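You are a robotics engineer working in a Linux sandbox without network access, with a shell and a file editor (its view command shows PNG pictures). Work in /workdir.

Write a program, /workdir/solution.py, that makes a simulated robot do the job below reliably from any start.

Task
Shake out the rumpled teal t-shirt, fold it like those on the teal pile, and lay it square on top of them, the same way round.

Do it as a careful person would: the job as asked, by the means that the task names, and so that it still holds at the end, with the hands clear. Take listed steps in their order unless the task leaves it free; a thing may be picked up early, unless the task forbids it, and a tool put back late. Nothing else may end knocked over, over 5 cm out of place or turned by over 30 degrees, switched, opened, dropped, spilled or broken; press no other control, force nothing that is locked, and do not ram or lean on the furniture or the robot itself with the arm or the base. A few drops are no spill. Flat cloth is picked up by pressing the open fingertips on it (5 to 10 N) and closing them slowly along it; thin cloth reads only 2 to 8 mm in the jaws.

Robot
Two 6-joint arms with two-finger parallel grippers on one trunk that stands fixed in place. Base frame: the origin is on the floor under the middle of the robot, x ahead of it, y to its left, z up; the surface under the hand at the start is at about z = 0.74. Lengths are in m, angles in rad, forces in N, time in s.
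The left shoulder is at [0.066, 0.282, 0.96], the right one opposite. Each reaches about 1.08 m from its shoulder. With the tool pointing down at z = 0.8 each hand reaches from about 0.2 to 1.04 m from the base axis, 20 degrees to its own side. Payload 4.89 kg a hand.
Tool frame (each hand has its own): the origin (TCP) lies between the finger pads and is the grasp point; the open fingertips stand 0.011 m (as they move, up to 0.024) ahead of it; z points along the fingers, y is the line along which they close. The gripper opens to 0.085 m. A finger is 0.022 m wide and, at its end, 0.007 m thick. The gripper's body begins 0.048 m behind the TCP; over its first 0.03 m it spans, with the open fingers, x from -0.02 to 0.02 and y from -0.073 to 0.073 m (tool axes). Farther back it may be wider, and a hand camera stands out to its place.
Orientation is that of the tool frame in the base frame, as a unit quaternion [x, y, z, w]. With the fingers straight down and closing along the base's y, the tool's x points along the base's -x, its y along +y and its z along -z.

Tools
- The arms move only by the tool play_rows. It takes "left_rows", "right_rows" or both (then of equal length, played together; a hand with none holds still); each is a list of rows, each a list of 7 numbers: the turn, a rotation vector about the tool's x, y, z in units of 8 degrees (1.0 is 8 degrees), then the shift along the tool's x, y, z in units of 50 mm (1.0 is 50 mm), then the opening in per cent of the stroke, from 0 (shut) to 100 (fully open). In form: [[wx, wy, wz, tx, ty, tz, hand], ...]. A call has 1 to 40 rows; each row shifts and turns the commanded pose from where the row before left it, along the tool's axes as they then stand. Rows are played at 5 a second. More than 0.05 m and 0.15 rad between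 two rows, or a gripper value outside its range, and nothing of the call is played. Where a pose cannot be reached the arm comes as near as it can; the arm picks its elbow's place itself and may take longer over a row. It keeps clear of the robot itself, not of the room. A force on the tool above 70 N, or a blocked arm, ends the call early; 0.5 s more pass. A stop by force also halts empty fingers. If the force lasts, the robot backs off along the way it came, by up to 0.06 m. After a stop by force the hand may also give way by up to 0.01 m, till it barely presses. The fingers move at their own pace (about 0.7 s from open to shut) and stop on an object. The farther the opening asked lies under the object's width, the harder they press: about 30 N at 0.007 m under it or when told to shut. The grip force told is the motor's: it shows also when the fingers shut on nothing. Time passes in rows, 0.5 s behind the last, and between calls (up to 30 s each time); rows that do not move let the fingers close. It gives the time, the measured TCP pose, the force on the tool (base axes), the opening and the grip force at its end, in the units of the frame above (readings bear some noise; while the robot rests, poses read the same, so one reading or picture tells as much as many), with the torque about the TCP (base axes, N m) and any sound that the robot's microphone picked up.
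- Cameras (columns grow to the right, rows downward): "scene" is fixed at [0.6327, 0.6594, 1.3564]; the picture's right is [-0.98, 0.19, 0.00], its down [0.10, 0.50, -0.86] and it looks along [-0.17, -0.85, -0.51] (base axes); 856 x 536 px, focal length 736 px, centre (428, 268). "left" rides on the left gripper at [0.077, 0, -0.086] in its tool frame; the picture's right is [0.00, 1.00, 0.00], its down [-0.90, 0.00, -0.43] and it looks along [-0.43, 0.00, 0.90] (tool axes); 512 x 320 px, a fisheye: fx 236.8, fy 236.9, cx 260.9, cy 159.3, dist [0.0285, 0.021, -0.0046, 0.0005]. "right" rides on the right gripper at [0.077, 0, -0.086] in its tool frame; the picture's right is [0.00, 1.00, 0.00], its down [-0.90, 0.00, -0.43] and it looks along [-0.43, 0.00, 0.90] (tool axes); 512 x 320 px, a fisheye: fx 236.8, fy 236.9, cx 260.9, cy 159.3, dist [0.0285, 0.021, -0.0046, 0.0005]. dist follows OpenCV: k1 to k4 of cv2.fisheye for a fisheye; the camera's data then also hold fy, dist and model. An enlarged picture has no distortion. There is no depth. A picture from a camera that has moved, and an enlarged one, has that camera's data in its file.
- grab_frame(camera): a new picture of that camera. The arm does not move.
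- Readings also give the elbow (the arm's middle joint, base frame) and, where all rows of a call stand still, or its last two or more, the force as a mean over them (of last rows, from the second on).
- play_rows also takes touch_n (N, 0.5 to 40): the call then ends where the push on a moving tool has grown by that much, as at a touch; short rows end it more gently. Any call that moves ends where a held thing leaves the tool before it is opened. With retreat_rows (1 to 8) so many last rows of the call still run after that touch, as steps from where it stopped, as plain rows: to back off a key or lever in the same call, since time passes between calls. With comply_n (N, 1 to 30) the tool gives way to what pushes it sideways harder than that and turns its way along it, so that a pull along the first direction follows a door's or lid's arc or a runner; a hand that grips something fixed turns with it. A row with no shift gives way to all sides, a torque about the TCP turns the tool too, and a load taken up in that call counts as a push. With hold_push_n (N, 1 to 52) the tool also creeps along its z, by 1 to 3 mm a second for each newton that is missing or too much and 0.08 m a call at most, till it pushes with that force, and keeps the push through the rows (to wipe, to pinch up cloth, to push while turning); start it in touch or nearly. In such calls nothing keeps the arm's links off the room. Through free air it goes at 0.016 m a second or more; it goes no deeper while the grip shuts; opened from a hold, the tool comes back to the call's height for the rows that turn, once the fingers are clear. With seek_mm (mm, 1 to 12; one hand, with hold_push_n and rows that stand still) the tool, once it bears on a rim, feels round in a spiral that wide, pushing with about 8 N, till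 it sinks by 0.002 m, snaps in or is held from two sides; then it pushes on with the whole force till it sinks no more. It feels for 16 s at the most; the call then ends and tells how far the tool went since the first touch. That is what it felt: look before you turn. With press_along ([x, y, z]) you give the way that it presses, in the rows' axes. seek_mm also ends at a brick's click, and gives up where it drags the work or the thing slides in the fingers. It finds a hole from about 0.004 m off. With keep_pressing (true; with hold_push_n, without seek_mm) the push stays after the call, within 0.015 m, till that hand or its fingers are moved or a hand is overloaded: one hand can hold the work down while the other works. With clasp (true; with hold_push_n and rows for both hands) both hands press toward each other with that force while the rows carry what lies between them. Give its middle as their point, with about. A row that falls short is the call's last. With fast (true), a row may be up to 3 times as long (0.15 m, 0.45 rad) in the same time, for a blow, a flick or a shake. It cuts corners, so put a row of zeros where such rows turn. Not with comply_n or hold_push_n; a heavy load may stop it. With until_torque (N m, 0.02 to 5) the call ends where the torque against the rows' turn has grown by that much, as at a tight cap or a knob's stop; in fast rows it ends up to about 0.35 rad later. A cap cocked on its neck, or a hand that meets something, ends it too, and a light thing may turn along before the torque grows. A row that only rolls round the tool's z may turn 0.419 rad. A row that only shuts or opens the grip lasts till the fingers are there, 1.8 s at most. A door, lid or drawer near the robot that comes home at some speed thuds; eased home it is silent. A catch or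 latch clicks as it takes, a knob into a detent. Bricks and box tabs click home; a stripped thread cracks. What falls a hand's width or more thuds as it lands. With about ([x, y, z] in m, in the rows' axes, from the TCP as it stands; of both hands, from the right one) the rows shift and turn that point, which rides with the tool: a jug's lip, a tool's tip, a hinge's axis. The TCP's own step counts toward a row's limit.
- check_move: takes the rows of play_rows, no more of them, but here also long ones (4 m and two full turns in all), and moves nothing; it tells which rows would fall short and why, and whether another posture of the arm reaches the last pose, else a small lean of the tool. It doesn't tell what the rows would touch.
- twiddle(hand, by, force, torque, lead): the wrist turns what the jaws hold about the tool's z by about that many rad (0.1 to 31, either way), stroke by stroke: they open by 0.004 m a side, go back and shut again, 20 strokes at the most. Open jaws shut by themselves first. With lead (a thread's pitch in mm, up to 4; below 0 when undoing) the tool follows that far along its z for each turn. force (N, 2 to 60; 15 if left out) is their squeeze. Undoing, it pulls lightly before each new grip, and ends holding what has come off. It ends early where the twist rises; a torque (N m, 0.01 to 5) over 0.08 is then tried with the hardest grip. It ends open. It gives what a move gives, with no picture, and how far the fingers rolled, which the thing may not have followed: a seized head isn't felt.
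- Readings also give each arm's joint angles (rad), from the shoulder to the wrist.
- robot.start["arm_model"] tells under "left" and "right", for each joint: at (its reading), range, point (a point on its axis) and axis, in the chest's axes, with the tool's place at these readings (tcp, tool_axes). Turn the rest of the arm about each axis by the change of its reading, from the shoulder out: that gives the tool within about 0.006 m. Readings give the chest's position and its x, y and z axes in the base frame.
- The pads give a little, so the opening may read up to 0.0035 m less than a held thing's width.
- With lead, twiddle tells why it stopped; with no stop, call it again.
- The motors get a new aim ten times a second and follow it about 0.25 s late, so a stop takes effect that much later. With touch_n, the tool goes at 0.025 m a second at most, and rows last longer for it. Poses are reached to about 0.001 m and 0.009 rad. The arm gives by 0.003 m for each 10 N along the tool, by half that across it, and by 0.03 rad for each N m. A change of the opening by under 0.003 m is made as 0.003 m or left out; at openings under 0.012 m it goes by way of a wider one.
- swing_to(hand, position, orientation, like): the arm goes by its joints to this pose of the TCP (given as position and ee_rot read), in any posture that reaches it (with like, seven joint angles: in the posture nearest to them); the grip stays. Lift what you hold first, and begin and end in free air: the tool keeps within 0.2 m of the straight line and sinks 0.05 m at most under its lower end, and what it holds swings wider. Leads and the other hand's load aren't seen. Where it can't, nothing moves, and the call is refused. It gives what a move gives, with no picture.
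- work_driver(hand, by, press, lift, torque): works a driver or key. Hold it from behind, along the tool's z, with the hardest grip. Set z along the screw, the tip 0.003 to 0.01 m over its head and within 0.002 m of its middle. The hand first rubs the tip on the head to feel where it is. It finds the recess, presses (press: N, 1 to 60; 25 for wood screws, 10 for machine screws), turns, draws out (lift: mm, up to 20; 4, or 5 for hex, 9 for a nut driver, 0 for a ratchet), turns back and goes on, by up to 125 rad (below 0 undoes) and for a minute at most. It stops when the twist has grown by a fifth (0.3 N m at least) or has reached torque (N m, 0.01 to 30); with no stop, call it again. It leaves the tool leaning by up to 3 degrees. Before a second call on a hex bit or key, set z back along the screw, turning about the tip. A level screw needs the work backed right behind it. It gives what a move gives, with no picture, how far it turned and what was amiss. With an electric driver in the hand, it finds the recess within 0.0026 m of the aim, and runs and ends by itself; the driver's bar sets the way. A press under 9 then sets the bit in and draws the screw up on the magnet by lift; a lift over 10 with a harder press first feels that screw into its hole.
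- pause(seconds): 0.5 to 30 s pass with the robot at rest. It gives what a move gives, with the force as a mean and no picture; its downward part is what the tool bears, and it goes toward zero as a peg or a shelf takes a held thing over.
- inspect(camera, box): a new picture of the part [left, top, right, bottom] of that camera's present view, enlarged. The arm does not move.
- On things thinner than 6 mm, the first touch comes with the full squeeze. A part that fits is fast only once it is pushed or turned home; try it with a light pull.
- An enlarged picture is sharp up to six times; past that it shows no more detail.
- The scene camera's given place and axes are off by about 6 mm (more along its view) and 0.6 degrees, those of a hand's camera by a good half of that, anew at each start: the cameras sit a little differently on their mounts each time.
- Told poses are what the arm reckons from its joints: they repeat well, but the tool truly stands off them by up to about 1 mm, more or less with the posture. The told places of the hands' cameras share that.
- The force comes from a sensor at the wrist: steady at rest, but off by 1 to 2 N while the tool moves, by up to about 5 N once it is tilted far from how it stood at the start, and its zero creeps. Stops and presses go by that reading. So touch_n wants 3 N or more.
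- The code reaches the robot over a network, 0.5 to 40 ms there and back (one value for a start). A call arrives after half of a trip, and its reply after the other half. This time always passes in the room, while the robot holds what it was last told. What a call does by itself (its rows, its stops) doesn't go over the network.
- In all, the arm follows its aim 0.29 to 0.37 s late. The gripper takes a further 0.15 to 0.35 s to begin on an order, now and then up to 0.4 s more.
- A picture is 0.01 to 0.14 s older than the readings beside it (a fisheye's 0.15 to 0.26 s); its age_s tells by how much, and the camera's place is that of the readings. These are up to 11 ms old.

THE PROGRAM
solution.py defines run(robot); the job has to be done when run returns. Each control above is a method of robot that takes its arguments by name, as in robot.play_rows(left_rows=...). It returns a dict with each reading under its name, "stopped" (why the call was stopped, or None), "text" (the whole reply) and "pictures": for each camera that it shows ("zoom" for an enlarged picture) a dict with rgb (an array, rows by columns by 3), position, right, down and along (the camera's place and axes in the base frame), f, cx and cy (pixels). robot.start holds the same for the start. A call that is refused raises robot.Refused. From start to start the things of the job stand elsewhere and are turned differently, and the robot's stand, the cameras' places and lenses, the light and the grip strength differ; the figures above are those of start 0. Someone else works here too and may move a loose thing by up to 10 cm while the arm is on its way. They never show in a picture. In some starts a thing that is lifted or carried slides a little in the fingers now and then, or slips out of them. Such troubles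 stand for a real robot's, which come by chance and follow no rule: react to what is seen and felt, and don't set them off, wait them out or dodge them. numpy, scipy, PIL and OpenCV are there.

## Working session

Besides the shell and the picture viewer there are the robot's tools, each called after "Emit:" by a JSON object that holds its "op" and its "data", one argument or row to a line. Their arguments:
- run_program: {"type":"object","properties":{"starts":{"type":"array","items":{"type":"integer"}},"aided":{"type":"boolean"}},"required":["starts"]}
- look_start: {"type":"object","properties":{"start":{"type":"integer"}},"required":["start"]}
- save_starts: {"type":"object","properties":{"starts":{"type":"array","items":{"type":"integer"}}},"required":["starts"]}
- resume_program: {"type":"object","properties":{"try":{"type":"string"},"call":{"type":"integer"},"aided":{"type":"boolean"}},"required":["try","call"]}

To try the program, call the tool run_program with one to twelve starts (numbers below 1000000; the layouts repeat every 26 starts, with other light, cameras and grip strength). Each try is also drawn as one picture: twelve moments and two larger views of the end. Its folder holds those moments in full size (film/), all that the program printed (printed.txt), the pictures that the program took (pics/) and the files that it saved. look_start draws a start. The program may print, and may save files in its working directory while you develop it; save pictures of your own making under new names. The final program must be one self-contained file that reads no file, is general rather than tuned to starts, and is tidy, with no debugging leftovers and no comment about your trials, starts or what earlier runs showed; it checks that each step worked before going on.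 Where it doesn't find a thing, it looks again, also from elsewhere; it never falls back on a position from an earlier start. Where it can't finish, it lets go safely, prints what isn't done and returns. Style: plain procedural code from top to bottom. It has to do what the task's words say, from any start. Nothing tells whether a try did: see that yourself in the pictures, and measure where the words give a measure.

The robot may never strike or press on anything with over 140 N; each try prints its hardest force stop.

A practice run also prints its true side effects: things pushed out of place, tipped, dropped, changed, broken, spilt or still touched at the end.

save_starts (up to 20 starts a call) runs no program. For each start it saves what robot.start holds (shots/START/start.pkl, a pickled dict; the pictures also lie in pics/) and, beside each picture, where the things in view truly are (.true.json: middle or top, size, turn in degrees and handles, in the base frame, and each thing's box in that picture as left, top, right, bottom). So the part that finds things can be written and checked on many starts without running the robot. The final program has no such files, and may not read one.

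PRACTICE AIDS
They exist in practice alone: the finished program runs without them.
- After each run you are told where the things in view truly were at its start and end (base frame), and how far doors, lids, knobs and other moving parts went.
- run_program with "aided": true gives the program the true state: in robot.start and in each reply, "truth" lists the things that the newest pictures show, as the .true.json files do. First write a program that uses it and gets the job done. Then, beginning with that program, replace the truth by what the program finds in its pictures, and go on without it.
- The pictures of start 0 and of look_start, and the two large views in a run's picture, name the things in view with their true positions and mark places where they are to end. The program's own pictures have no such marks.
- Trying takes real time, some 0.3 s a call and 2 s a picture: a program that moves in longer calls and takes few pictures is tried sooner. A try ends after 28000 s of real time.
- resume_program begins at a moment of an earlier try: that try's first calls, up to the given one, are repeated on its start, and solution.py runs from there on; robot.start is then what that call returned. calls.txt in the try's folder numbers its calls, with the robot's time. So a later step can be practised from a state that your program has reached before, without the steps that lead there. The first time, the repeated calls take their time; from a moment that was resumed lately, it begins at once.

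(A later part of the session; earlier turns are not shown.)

View /workdir/tmp/m3.png

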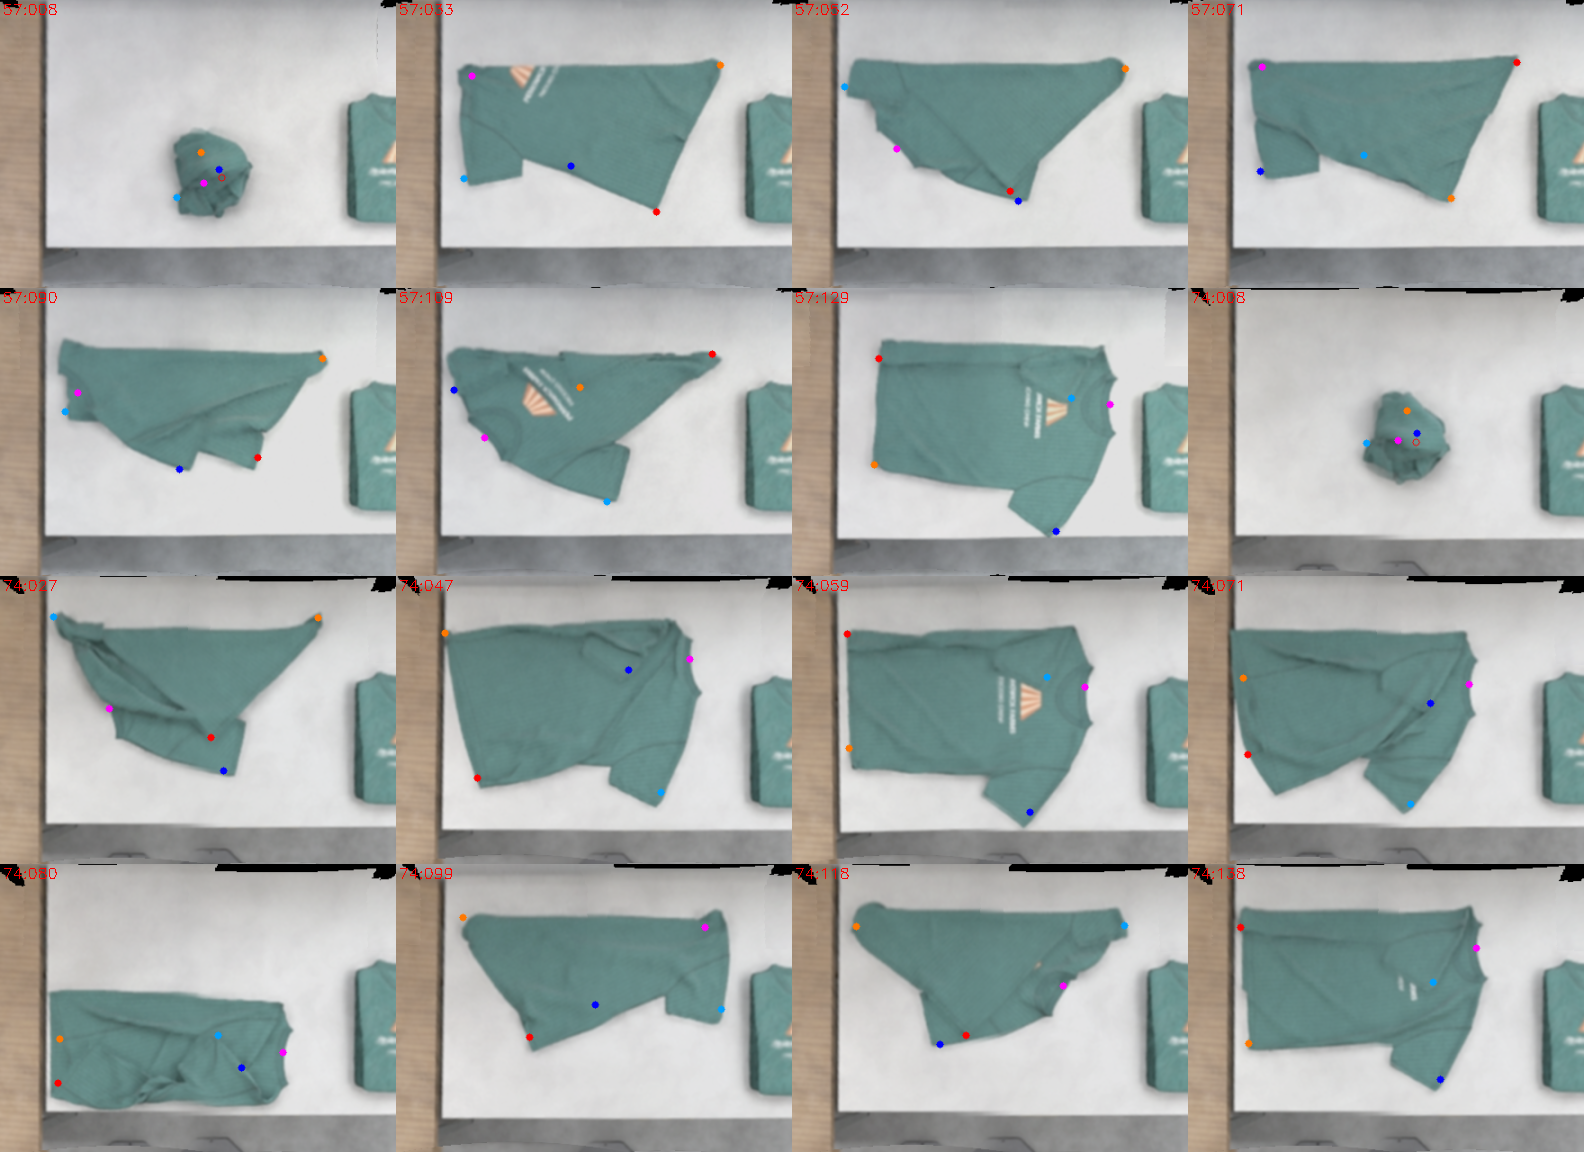

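View /workdir/tmp/m1.png

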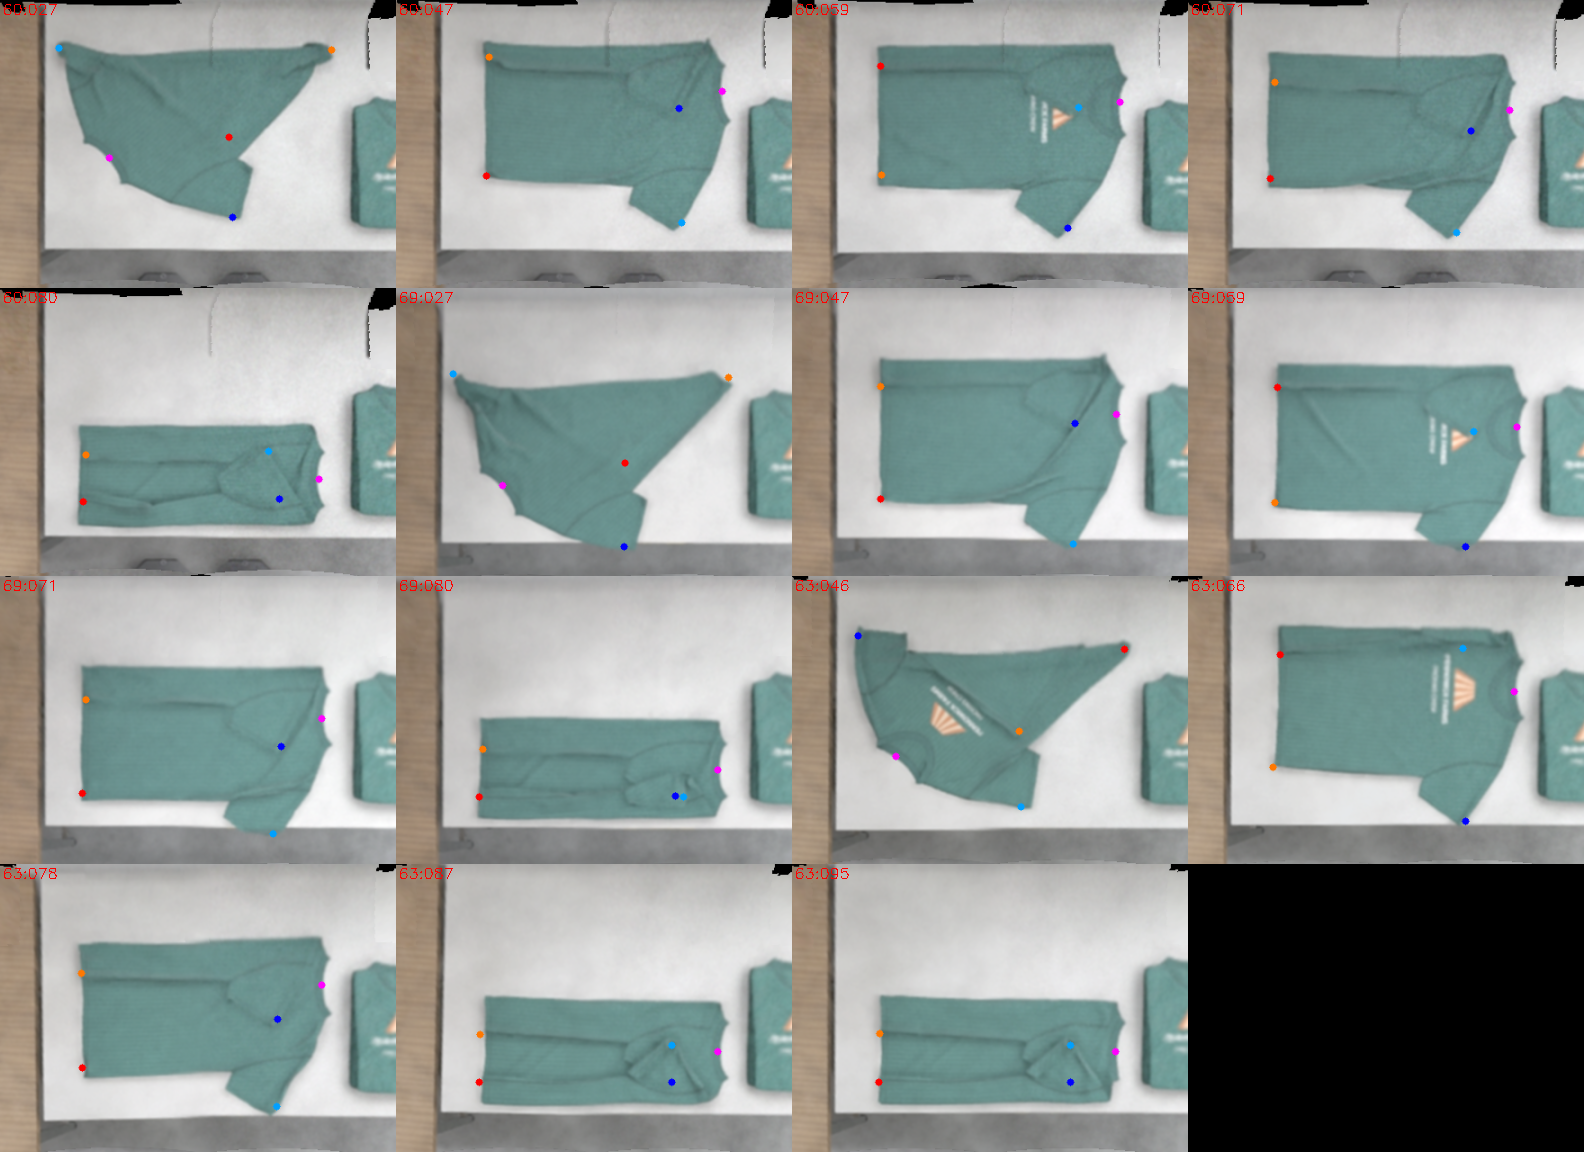

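```bash
cd /workdir; for r in runs/021_* runs/023_*; do echo $r; grep -A0 "pinch<\(turn_over\|spread_by_shoulders\|fold_near\|fold_collar\|draw\)[a-z_]*\[1[0-9]\]" $r/log.txt | sed -E 's/ t=[0-9.]+ R[0-9]+//; s/ \[[-0-9., ]+\] F/ F/g'; done
```

```text
runs/021_start26
112 pinch<spread_by_shoulders[10] | l F[-1.8, 0.2, 4.0] w0.0023 | r F[-1.6, 1.1, 3.8] w0.0027
--
119 pinch<spread_by_shoulders[10] | l F[-3.2, 0.3, 5.8] w0.0019 | r F[-1.0, 2.1, -1.7] w0.0027
--
163 pinch<spread_by_shoulders[10] | l F[-2.1, -1.9, 5.1] w0.003 | r F[-1.7, -1.9, 5.0] w0.0023
--
170 pinch<spread_by_shoulders[10] | l F[-3.0, 0.3, 5.4] w0.0042 | r F[-0.3, 2.3, -1.7] w0.0023
--
183 pinch<turn_over[10] | l F[-2.5, 0.2, 4.5] w0.0042 | r F[-2.5, 0.1, 6.7] w0.0046
runs/021_start29
 30 pinch<spread_by_shoulders[10] | l F[-0.8, 0.1, 2.8] w0.0023 | r F[-0.5, 1.0, 3.9] w0.0046
--
 37 pinch<spread_by_shoulders[10] | l F[-2.5, 0.0, 9.9] w0.0034 | r F[-0.6, 0.8, -0.4] w0.0027
--
 50 pinch<turn_over[10] | l F[-1.6, -0.5, 5.4] w0.0042 | r F[-1.0, 0.5, 5.2] w0.0049
--
 62 pinch<turn_over[10] | l F[-1.8, -0.7, 5.5] w0.0034 | r F[-2.1, 0.9, 6.1] w0.0042
--
 74 pinch<fold_near_side[10] | l F[-1.8, -0.3, 5.9] w0.0042 | r F[-1.1, 0.6, 4.5] w0.0027
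--
 83 pinch<fold_collar_over[10] | l F[0.0, -2.6, 8.4] w0.0008 | r F[1.1, -1.0, 5.6] w0.0057
--
105 pinch<spread_by_shoulders[10] | l F[0.0, -0.9, 4.0] w0.0023 | r F[-1.1, -0.9, 3.8] w0.0046
--
112 pinch<spread_by_shoulders[10] | l F[-1.2, 1.4, 9.4] w0.0027 | r F[-0.2, 0.6, -0.5] w0.0046
--
163 pinch<spread_by_shoulders[10] | l F[-0.5, -1.8, 5.3] w0.0057 | r F[-0.7, -0.7, 4.2] w0.0068
--
170 pinch<spread_by_shoulders[10] | l F[-1.5, 0.3, 5.2] w0.0046 | r F[-0.5, 0.1, -0.5] w0.0061
runs/021_start35
 30 pinch<spread_by_shoulders[10] | l F[-0.4, 0.6, 5.5] w0.0029 | r F[-0.7, 1.4, 4.1] w0.0022
--
 37 pinch<spread_by_shoulders[10] | l F[-1.3, 0.5, 5.1] w0.0036 | r F[1.7, -0.8, 0.4] w0.0022
--
 50 pinch<turn_over[10] | l F[-1.4, -0.1, 5.9] w0.0043 | r F[-1.6, 0.2, 6.1] w0.0047
--
 62 pinch<turn_over[10] | l F[-1.2, 0.5, 4.6] w0.0036 | r F[-1.9, 0.4, 5.9] w0.0043
--
 74 pinch<fold_near_side[10] | l F[-1.1, -0.2, 6.5] w0.0029 | r F[-1.8, 0.5, 7.3] w0.0043
--
 83 pinch<fold_collar_over[10] | l F[0.8, -1.1, 8.5] w0.004 | r F[-0.8, -1.2, 7.1] w0.0061
--
143 pinch<draw_onto_pile[10] | l F[0.0, -3.6, 13.5] w0.0076 | r F[-1.4, -1.3, 9.6] w0.0076
runs/021_start39
runs/021_start43
 49 pinch<spread_by_shoulders[10] | l F[-0.2, -0.2, 0.7] w0.0043 | r F[0.2, 0.1, 1.7] w0.0043
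--
 56 pinch<spread_by_shoulders[10] | l F[-1.4, 1.1, 6.7] w0.0023 | r F[0.9, -0.4, -1.6] w0.0039
--
 69 pinch<turn_over[10] | l F[-1.1, -0.7, 4.2] w0.0039 | r F[-1.9, -0.5, 5.4] w0.0039
--
 81 pinch<turn_over[10] | l F[-1.6, 0.3, 4.9] w0.0039 | r F[-1.7, 0.2, 5.3] w0.0039
--
 93 pinch<turn_over[10] | l F[-1.9, 0.0, 5.0] w0.0039 | r F[-2.0, 0.6, 4.2] w0.0043
--
105 pinch<turn_over[10] | l F[-1.9, 0.4, 4.8] w0.0035 | r F[-2.9, -0.3, 5.3] w0.0039
runs/021_start48
 30 pinch<spread_by_shoulders[10] | l F[-1.7, 1.4, 7.2] w0.0028 | r F[0.2, 1.4, 4.4] w0.0032
--
 37 pinch<spread_by_shoulders[10] | l F[-1.1, 1.3, 6.2] w0.0044 | r F[0.9, -1.0, -1.4] w0.002
--
 50 pinch<turn_over[10] | l F[-1.1, 0.1, 4.4] w0.0048 | r F[-1.1, -0.5, 4.8] w0.0044
--
 62 pinch<turn_over[10] | l F[-1.2, -0.6, 6.3] w0.0044 | r F[-0.8, -0.3, 4.1] w0.004
--
 93 pinch<spread_by_shoulders[10] | l F[-0.7, -1.1, 5.2] w0.0032 | r F[-0.2, -1.4, 5.0] w0.004
--
100 pinch<spread_by_shoulders[10] | l F[-1.1, 1.0, 6.3] w0.0048 | r F[1.3, -0.9, -1.7] w0.004
--
113 pinch<turn_over[10] | l F[-1.4, 0.0, 6.9] w0.0044 | r F[-1.3, 0.2, 4.9] w0.004
--
125 pinch<fold_near_side[10] | l F[-1.5, -0.1, 7.7] w0.004 | r F[-1.3, -0.1, 6.2] w0.0044
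--
134 pinch<fold_collar_over[10] | l F[-0.1, -1.3, 9.2] w0.0012 | r F[0.4, -2.0, 6.6] w0.0036
runs/023_start52
 30 pinch<spread_by_shoulders[10] | l F[-0.7, 0.7, 5.1] w0.0036 | r F[-1.2, 1.4, 5.8] w0.004
--
 37 pinch<spread_by_shoulders[10] | l F[-1.5, 1.4, 8.7] w0.0029 | r F[0.3, 0.7, -1.6] w0.0036
--
 50 pinch<turn_over[10] | l F[-1.7, -1.3, 5.3] w0.0036 | r F[-1.4, 0.1, 4.4] w0.0043
--
 62 pinch<turn_over[10] | l F[-1.5, -1.2, 6.1] w0.0043 | r F[-1.5, -0.2, 5.3] w0.004
--
 74 pinch<turn_over[10] | l F[-1.6, -0.5, 5.0] w0.0043 | r F[-1.7, 0.2, 4.1] w0.0043
--
 86 pinch<turn_over[10] | l F[-0.6, -0.8, 4.8] w0.004 | r F[-1.9, 0.2, 3.4] w0.0032
--
117 pinch<spread_by_shoulders[10] | l F[-1.1, -0.9, 4.6] w0.004 | r F[-1.6, -1.5, 4.7] w0.0032
--
124 pinch<spread_by_shoulders[10] | l F[-2.8, 0.6, 11.0] w0.0047 | r F[0.2, 1.5, -1.1] w0.0029
runs/023_start57
112 pinch<spread_by_shoulders[10] | l F[-2.2, 1.5, 6.3] w0.0029 | r F[-0.1, 1.8, 5.0] w0.0023
--
119 pinch<spread_by_shoulders[10] | l F[-1.9, 0.9, 4.4] w0.004 | r F[0.1, -1.6, -1.3] w0.0023
--
132 pinch<turn_over[10] | l F[-1.7, 0.3, 3.8] w0.0036 | r F[-1.3, 0.6, 5.1] w0.004
runs/023_start60
 30 pinch<spread_by_shoulders[10] | l F[-1.0, 1.0, 4.3] w0.0048 | r F[-0.9, 1.4, 4.5] w0.0036
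--
 37 pinch<spread_by_shoulders[10] | l F[-2.7, 1.1, 12.6] w0.0052 | r F[-0.3, 2.0, 0.6] w0.0032
--
 50 pinch<turn_over[10] | l F[-1.3, -0.6, 4.9] w0.0036 | r F[-1.6, -0.1, 5.7] w0.0036
--
 62 pinch<turn_over[10] | l F[-1.9, -0.6, 4.4] w0.0048 | r F[-1.4, -0.7, 5.1] w0.0036
--
 74 pinch<fold_near_side[10] | l F[-1.6, 0.1, 5.7] w0.0064 | r F[-1.1, 0.1, 5.5] w0.0027
--
 83 pinch<fold_collar_over[10] | l F[0.4, -1.7, 6.9] w0.006 | r F[-0.2, -2.5, 7.2] w0.0044
--
132 pinch<draw_onto_pile[10] | l F[0.7, -4.5, 19.0] w0.0124 | r F[0.3, -4.1, 10.1] w0.008
runs/023_start63
 49 pinch<spread_by_shoulders[10] | l F[-0.6, 0.9, 3.6] w0.0039 | r F[-0.6, 1.0, 4.2] w0.0023
--
 56 pinch<spread_by_shoulders[10] | l F[-1.1, 1.4, 6.9] w0.0035 | r F[0.1, 0.0, -0.1] w0.0023
--
 69 pinch<turn_over[10] | l F[-1.6, -0.1, 5.4] w0.0035 | r F[-1.4, 0.0, 3.0] w0.0043
--
 81 pinch<fold_near_side[10] | l F[-0.6, 0.0, 3.2] w0.0023 | r F[-0.8, -0.1, 2.7] w0.0027
--
 90 pinch<fold_collar_over[10] | l F[0.0, -1.5, 6.1] w0.0016 | r F[-1.5, -0.7, 6.5] w0.002
--
 98 pinch<fold_collar_over[10] | l F[1.2, -1.6, 6.0] w0.0035 | r F[-0.8, -1.6, 6.8] w0.0047
--
150 pinch<draw_onto_pile[10] | l F[0.4, -3.5, 13.6] w0.0066 | r F[-0.7, -2.1, 7.2] w0.0031
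--
158 pinch<draw_onto_pile[10] | l F[0.3, -2.6, 10.4] w0.0074 | r F[-0.1, -3.4, 11.0] w0.0027
--
166 pinch<draw_onto_pile[10] | l F[0.6, -2.9, 12.4] w0.009 | r F[-1.2, -2.8, 11.0] w0.0016
--
175 pinch<draw_onto_pile[10] | l F[1.2, -1.7, 10.4] w0.0086 | r F[0.0, -2.1, 11.7] w0.0328
--
182 pinch<draw_onto_pile[10] | l F[0.5, 0.2, -0.6] w0.0 | r F[-0.5, -0.4, -0.2] w0.0
--
191 pinch<draw_onto_pile[10] | l F[0.7, -0.3, -0.8] w0.0 | r F[-0.1, -0.9, -0.6] w0.0
runs/023_start69
 30 pinch<spread_by_shoulders[10] | l F[-0.7, 1.4, 4.8] w0.0055 | r F[-0.8, 1.4, 3.7] w0.0032
--
 37 pinch<spread_by_shoulders[10] | l F[-1.0, 0.4, 5.1] w0.0045 | r F[-0.3, 0.5, 0.3] w0.0027
--
 50 pinch<turn_over[10] | l F[-1.5, 0.3, 6.2] w0.0035 | r F[-1.2, 0.8, 3.6] w0.004
--
 62 pinch<turn_over[10] | l F[-1.8, 0.6, 6.1] w0.004 | r F[-2.1, 0.6, 5.2] w0.004
--
 74 pinch<fold_near_side[10] | l F[-2.1, 0.1, 4.4] w0.004 | r F[-1.5, 0.8, 5.8] w0.0035
--
 83 pinch<fold_collar_over[10] | l F[-0.7, -1.4, 5.9] w0.0035 | r F[-0.4, -1.2, 6.1] w0.004
--
136 pinch<draw_onto_pile[10] | l F[0.1, -2.3, 10.3] w0.0073 | r F[-1.6, -1.9, 9.0] w0.0035
runs/023_start74
 30 pinch<spread_by_shoulders[10] | l F[-2.2, 1.2, 12.1] w0.004 | r F[0.5, -0.2, 6.5] w0.0029
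--
 37 pinch<spread_by_shoulders[10] | l F[-1.6, 0.2, 4.9] w0.0029 | r F[1.0, 0.7, -1.7] w0.0029
--
 50 pinch<turn_over[10] | l F[-1.3, -0.3, 5.3] w0.0043 | r F[-0.3, -0.6, 3.6] w0.004
--
 62 pinch<turn_over[10] | l F[-1.6, -0.3, 5.1] w0.0036 | r F[-1.7, 0.5, 4.5] w0.0036
--
 74 pinch<fold_near_side[10] | l F[-1.8, 0.1, 5.6] w0.0024 | r F[-1.7, -0.2, 4.8] w0.0019
--
121 pinch<spread_by_shoulders[10] | l F[-0.6, -1.4, 3.2] w0.0043 | r F[-0.8, -1.5, 3.4] w0.0043
--
128 pinch<spread_by_shoulders[10] | l F[-1.4, 0.2, 4.9] w0.0043 | r F[0.7, 0.7, -2.1] w0.004
--
141 pinch<turn_over[10] | l F[-1.7, -0.5, 4.8] w0.0048 | r F[-2.1, 0.4, 5.6] w0.0036
```

```bash
cd /workdir; python3 - <<'E'
from PIL import Image, ImageDraw
import glob
def find(run,n):
    return sorted(glob.glob(f'runs/{run}/pics/*_scene.png'))
for r in ('023_start74','023_start52'):
    print([f.split('/')[-1][:3] for f in find(r,0)])
E
cat tmp/snap.py; grep -n "T \|==\|pinch {" runs/023_start74/log.txt | head -30
```

```text
['000', '009', '025', '027', '033', '051', '053', '058', '065', '067', '072', '078', '080', '085', '090', '095', '110', '112', '117', '131', '133', '138', '153', '155', '160']
['000', '010', '027', '029', '035', '053', '055', '060', '066', '068', '073', '079', '081', '086', '092', '094', '099', '105', '107', '112', '126', '128', '133', '148', '150', '155', '169', '171']
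"""snap.py SCALE COLS run:start:lo-hi[:cam]  -> tmp/m2.png ; picture numbers as in pics/"""
import sys,cv2,numpy as np,glob,os
sc=float(sys.argv[1]); c=int(sys.argv[2]); ts=[]
for a in sys.argv[3:]:
    run,st,rng,*cam=a.split(':'); cam=cam[0] if cam else 'scene'
    want=set()
    for r in rng.split(','):
        lo,hi=(r.split('-')*2)[:2] if '-' not in r else r.split('-'); want|=set(range(int(lo),int(hi)+1))
    for f in sorted(glob.glob(f'runs/{run}_start{st}/pics/*_{cam}.png')):
        n=int(os.path.basename(f).split('_')[0])
        if n in want:
            im=cv2.imread(f); im=cv2.resize(im,(int(856*sc),int(536*sc)),interpolation=cv2.INTER_AREA); cv2.putText(im,f'{st}:{n}',(3,16),0,0.6,(0,0,255),2); ts.append(im)
ts+=[ts[0]*0]*(-len(ts)%c)
cv2.imwrite('tmp/m2.png',np.vstack([np.hstack(ts[i:i+c]) for i in range(0,len(ts),c)]))
2:      T 3 [[0.702, -0.247, 0.795], [0.789, -0.222, 0.741], [0.727, -0.25, 0.741], [0.699, -0.11, 0.741]] [0.707, -0.197, 0.744] 0.13
6:      T 5 [[0.702, -0.247, 0.795], [0.789, -0.222, 0.741], [0.727, -0.25, 0.741], [0.699, -0.11, 0.741]] [0.707, -0.197, 0.744] 0.13
10:      T 8 [[0.702, -0.247, 0.795], [0.789, -0.222, 0.741], [0.727, -0.25, 0.741], [0.699, -0.11, 0.741]] [0.707, -0.197, 0.744] 0.13
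14:   pinch {'left': ([0.652, -0.105], -67)}
18:== spread_by_corners 11 ['left']
22:      T 15 [[0.556, 0.079, 0.765], [0.614, -0.085, 0.742], [0.588, 0.01, 0.756], [0.639, 0.432, 1.035]] [0.659, 0.312, 0.762] 0.3
24:   pinch {'right': ([0.592, -0.078], 91)}
37:      T 27 [[0.682, -0.201, 0.752], [1.015, -0.497, 0.758], [0.589, -0.236, 0.743], [1.018, 0.238, 0.75]] [0.762, 0.082, 0.745] 0.52
41:== spread_by_shoulders 28 []
42:   pinch {'left': ([0.911, 0.176], -50), 'right': ([0.637, -0.042], -50)}
50:      T 35 [[0.729, 0.165, 0.744], [0.495, -0.218, 0.751], [0.946, -0.43, 0.833], [1.058, -0.008, 0.774]] [0.891, -0.281, 0.882] 0.58
51:   pinch {'left': ([0.498, -0.185], -25)}
64:      T 47 [[0.57, 0.159, 0.742], [0.972, 0.249, 0.747], [0.869, -0.261, 0.75], [0.529, -0.349, 0.743]] [0.9, -0.431, 0.742] 0.82
69:== turn_over 48 [0.175]
70:   pinch {'left': ([0.61, 0.157], 18), 'right': ([0.695, -0.405], 9)}
80:      T 59 [[0.969, 0.232, 0.745], [0.652, 0.227, 0.748], [0.476, -0.274, 0.741], [0.85, -0.322, 0.749]] [0.822, -0.427, 0.742] 0.8
85:== turn_over 60 [0.14100000000000001]
86:   pinch {'left': ([0.698, 0.207], 2), 'right': ([0.658, -0.393], -2)}
96:      T 71 [[0.634, 0.22, 0.742], [0.848, 0.233, 0.745], [0.777, -0.288, 0.763], [0.498, -0.232, 0.742]] [0.831, -0.394, 0.742] 0.76
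104:== fold_near_side 72 []
105:   pinch {'right': ([0.483, -0.214], -4), 'left': ([0.525, 0.142], -4)}
113:      T 80 [[0.522, 0.224, 0.744], [0.645, 0.219, 0.744], [0.564, -0.284, 0.759], [0.654, -0.22, 0.759]] [0.607, -0.399, 0.742] 0.57
130:   pinch {'right': ([0.485, -0.375], 40)}
134:== spread_by_corners 83 ['right']
138:      T 87 [[0.599, -0.141, 0.741], [0.579, 0.007, 0.741], [0.615, -0.35, 0.759], [0.493, -0.523, 0.797]] [0.64, -0.554, 0.943] 0.28
140:   pinch {'left': ([0.592, 0.002], -101)}
153:      T 99 [[0.65, 0.016, 0.742], [0.983, 0.199, 0.743], [0.74, -0.167, 0.741], [0.728, -0.517, 0.746]] [0.956, -0.473, 0.742] 0.58
157:   pinch {'right': ([0.765, -0.518], 82)}
161:== spread_by_corners 102 ['right']
165:      T 106 [[0.613, -0.307, 0.742], [0.607, 0.024, 0.741], [0.588, -0.119, 0.741], [0.576, -0.537, 0.989]] [0.578, -0.44, 0.744] 0.31
```

```bash
cd /workdir; python3 tmp/snap.py 0.6 3 023:74:51,53,58,65,67,72,78,80 023:52:51,53,55,60
```

```text
(no output)
```

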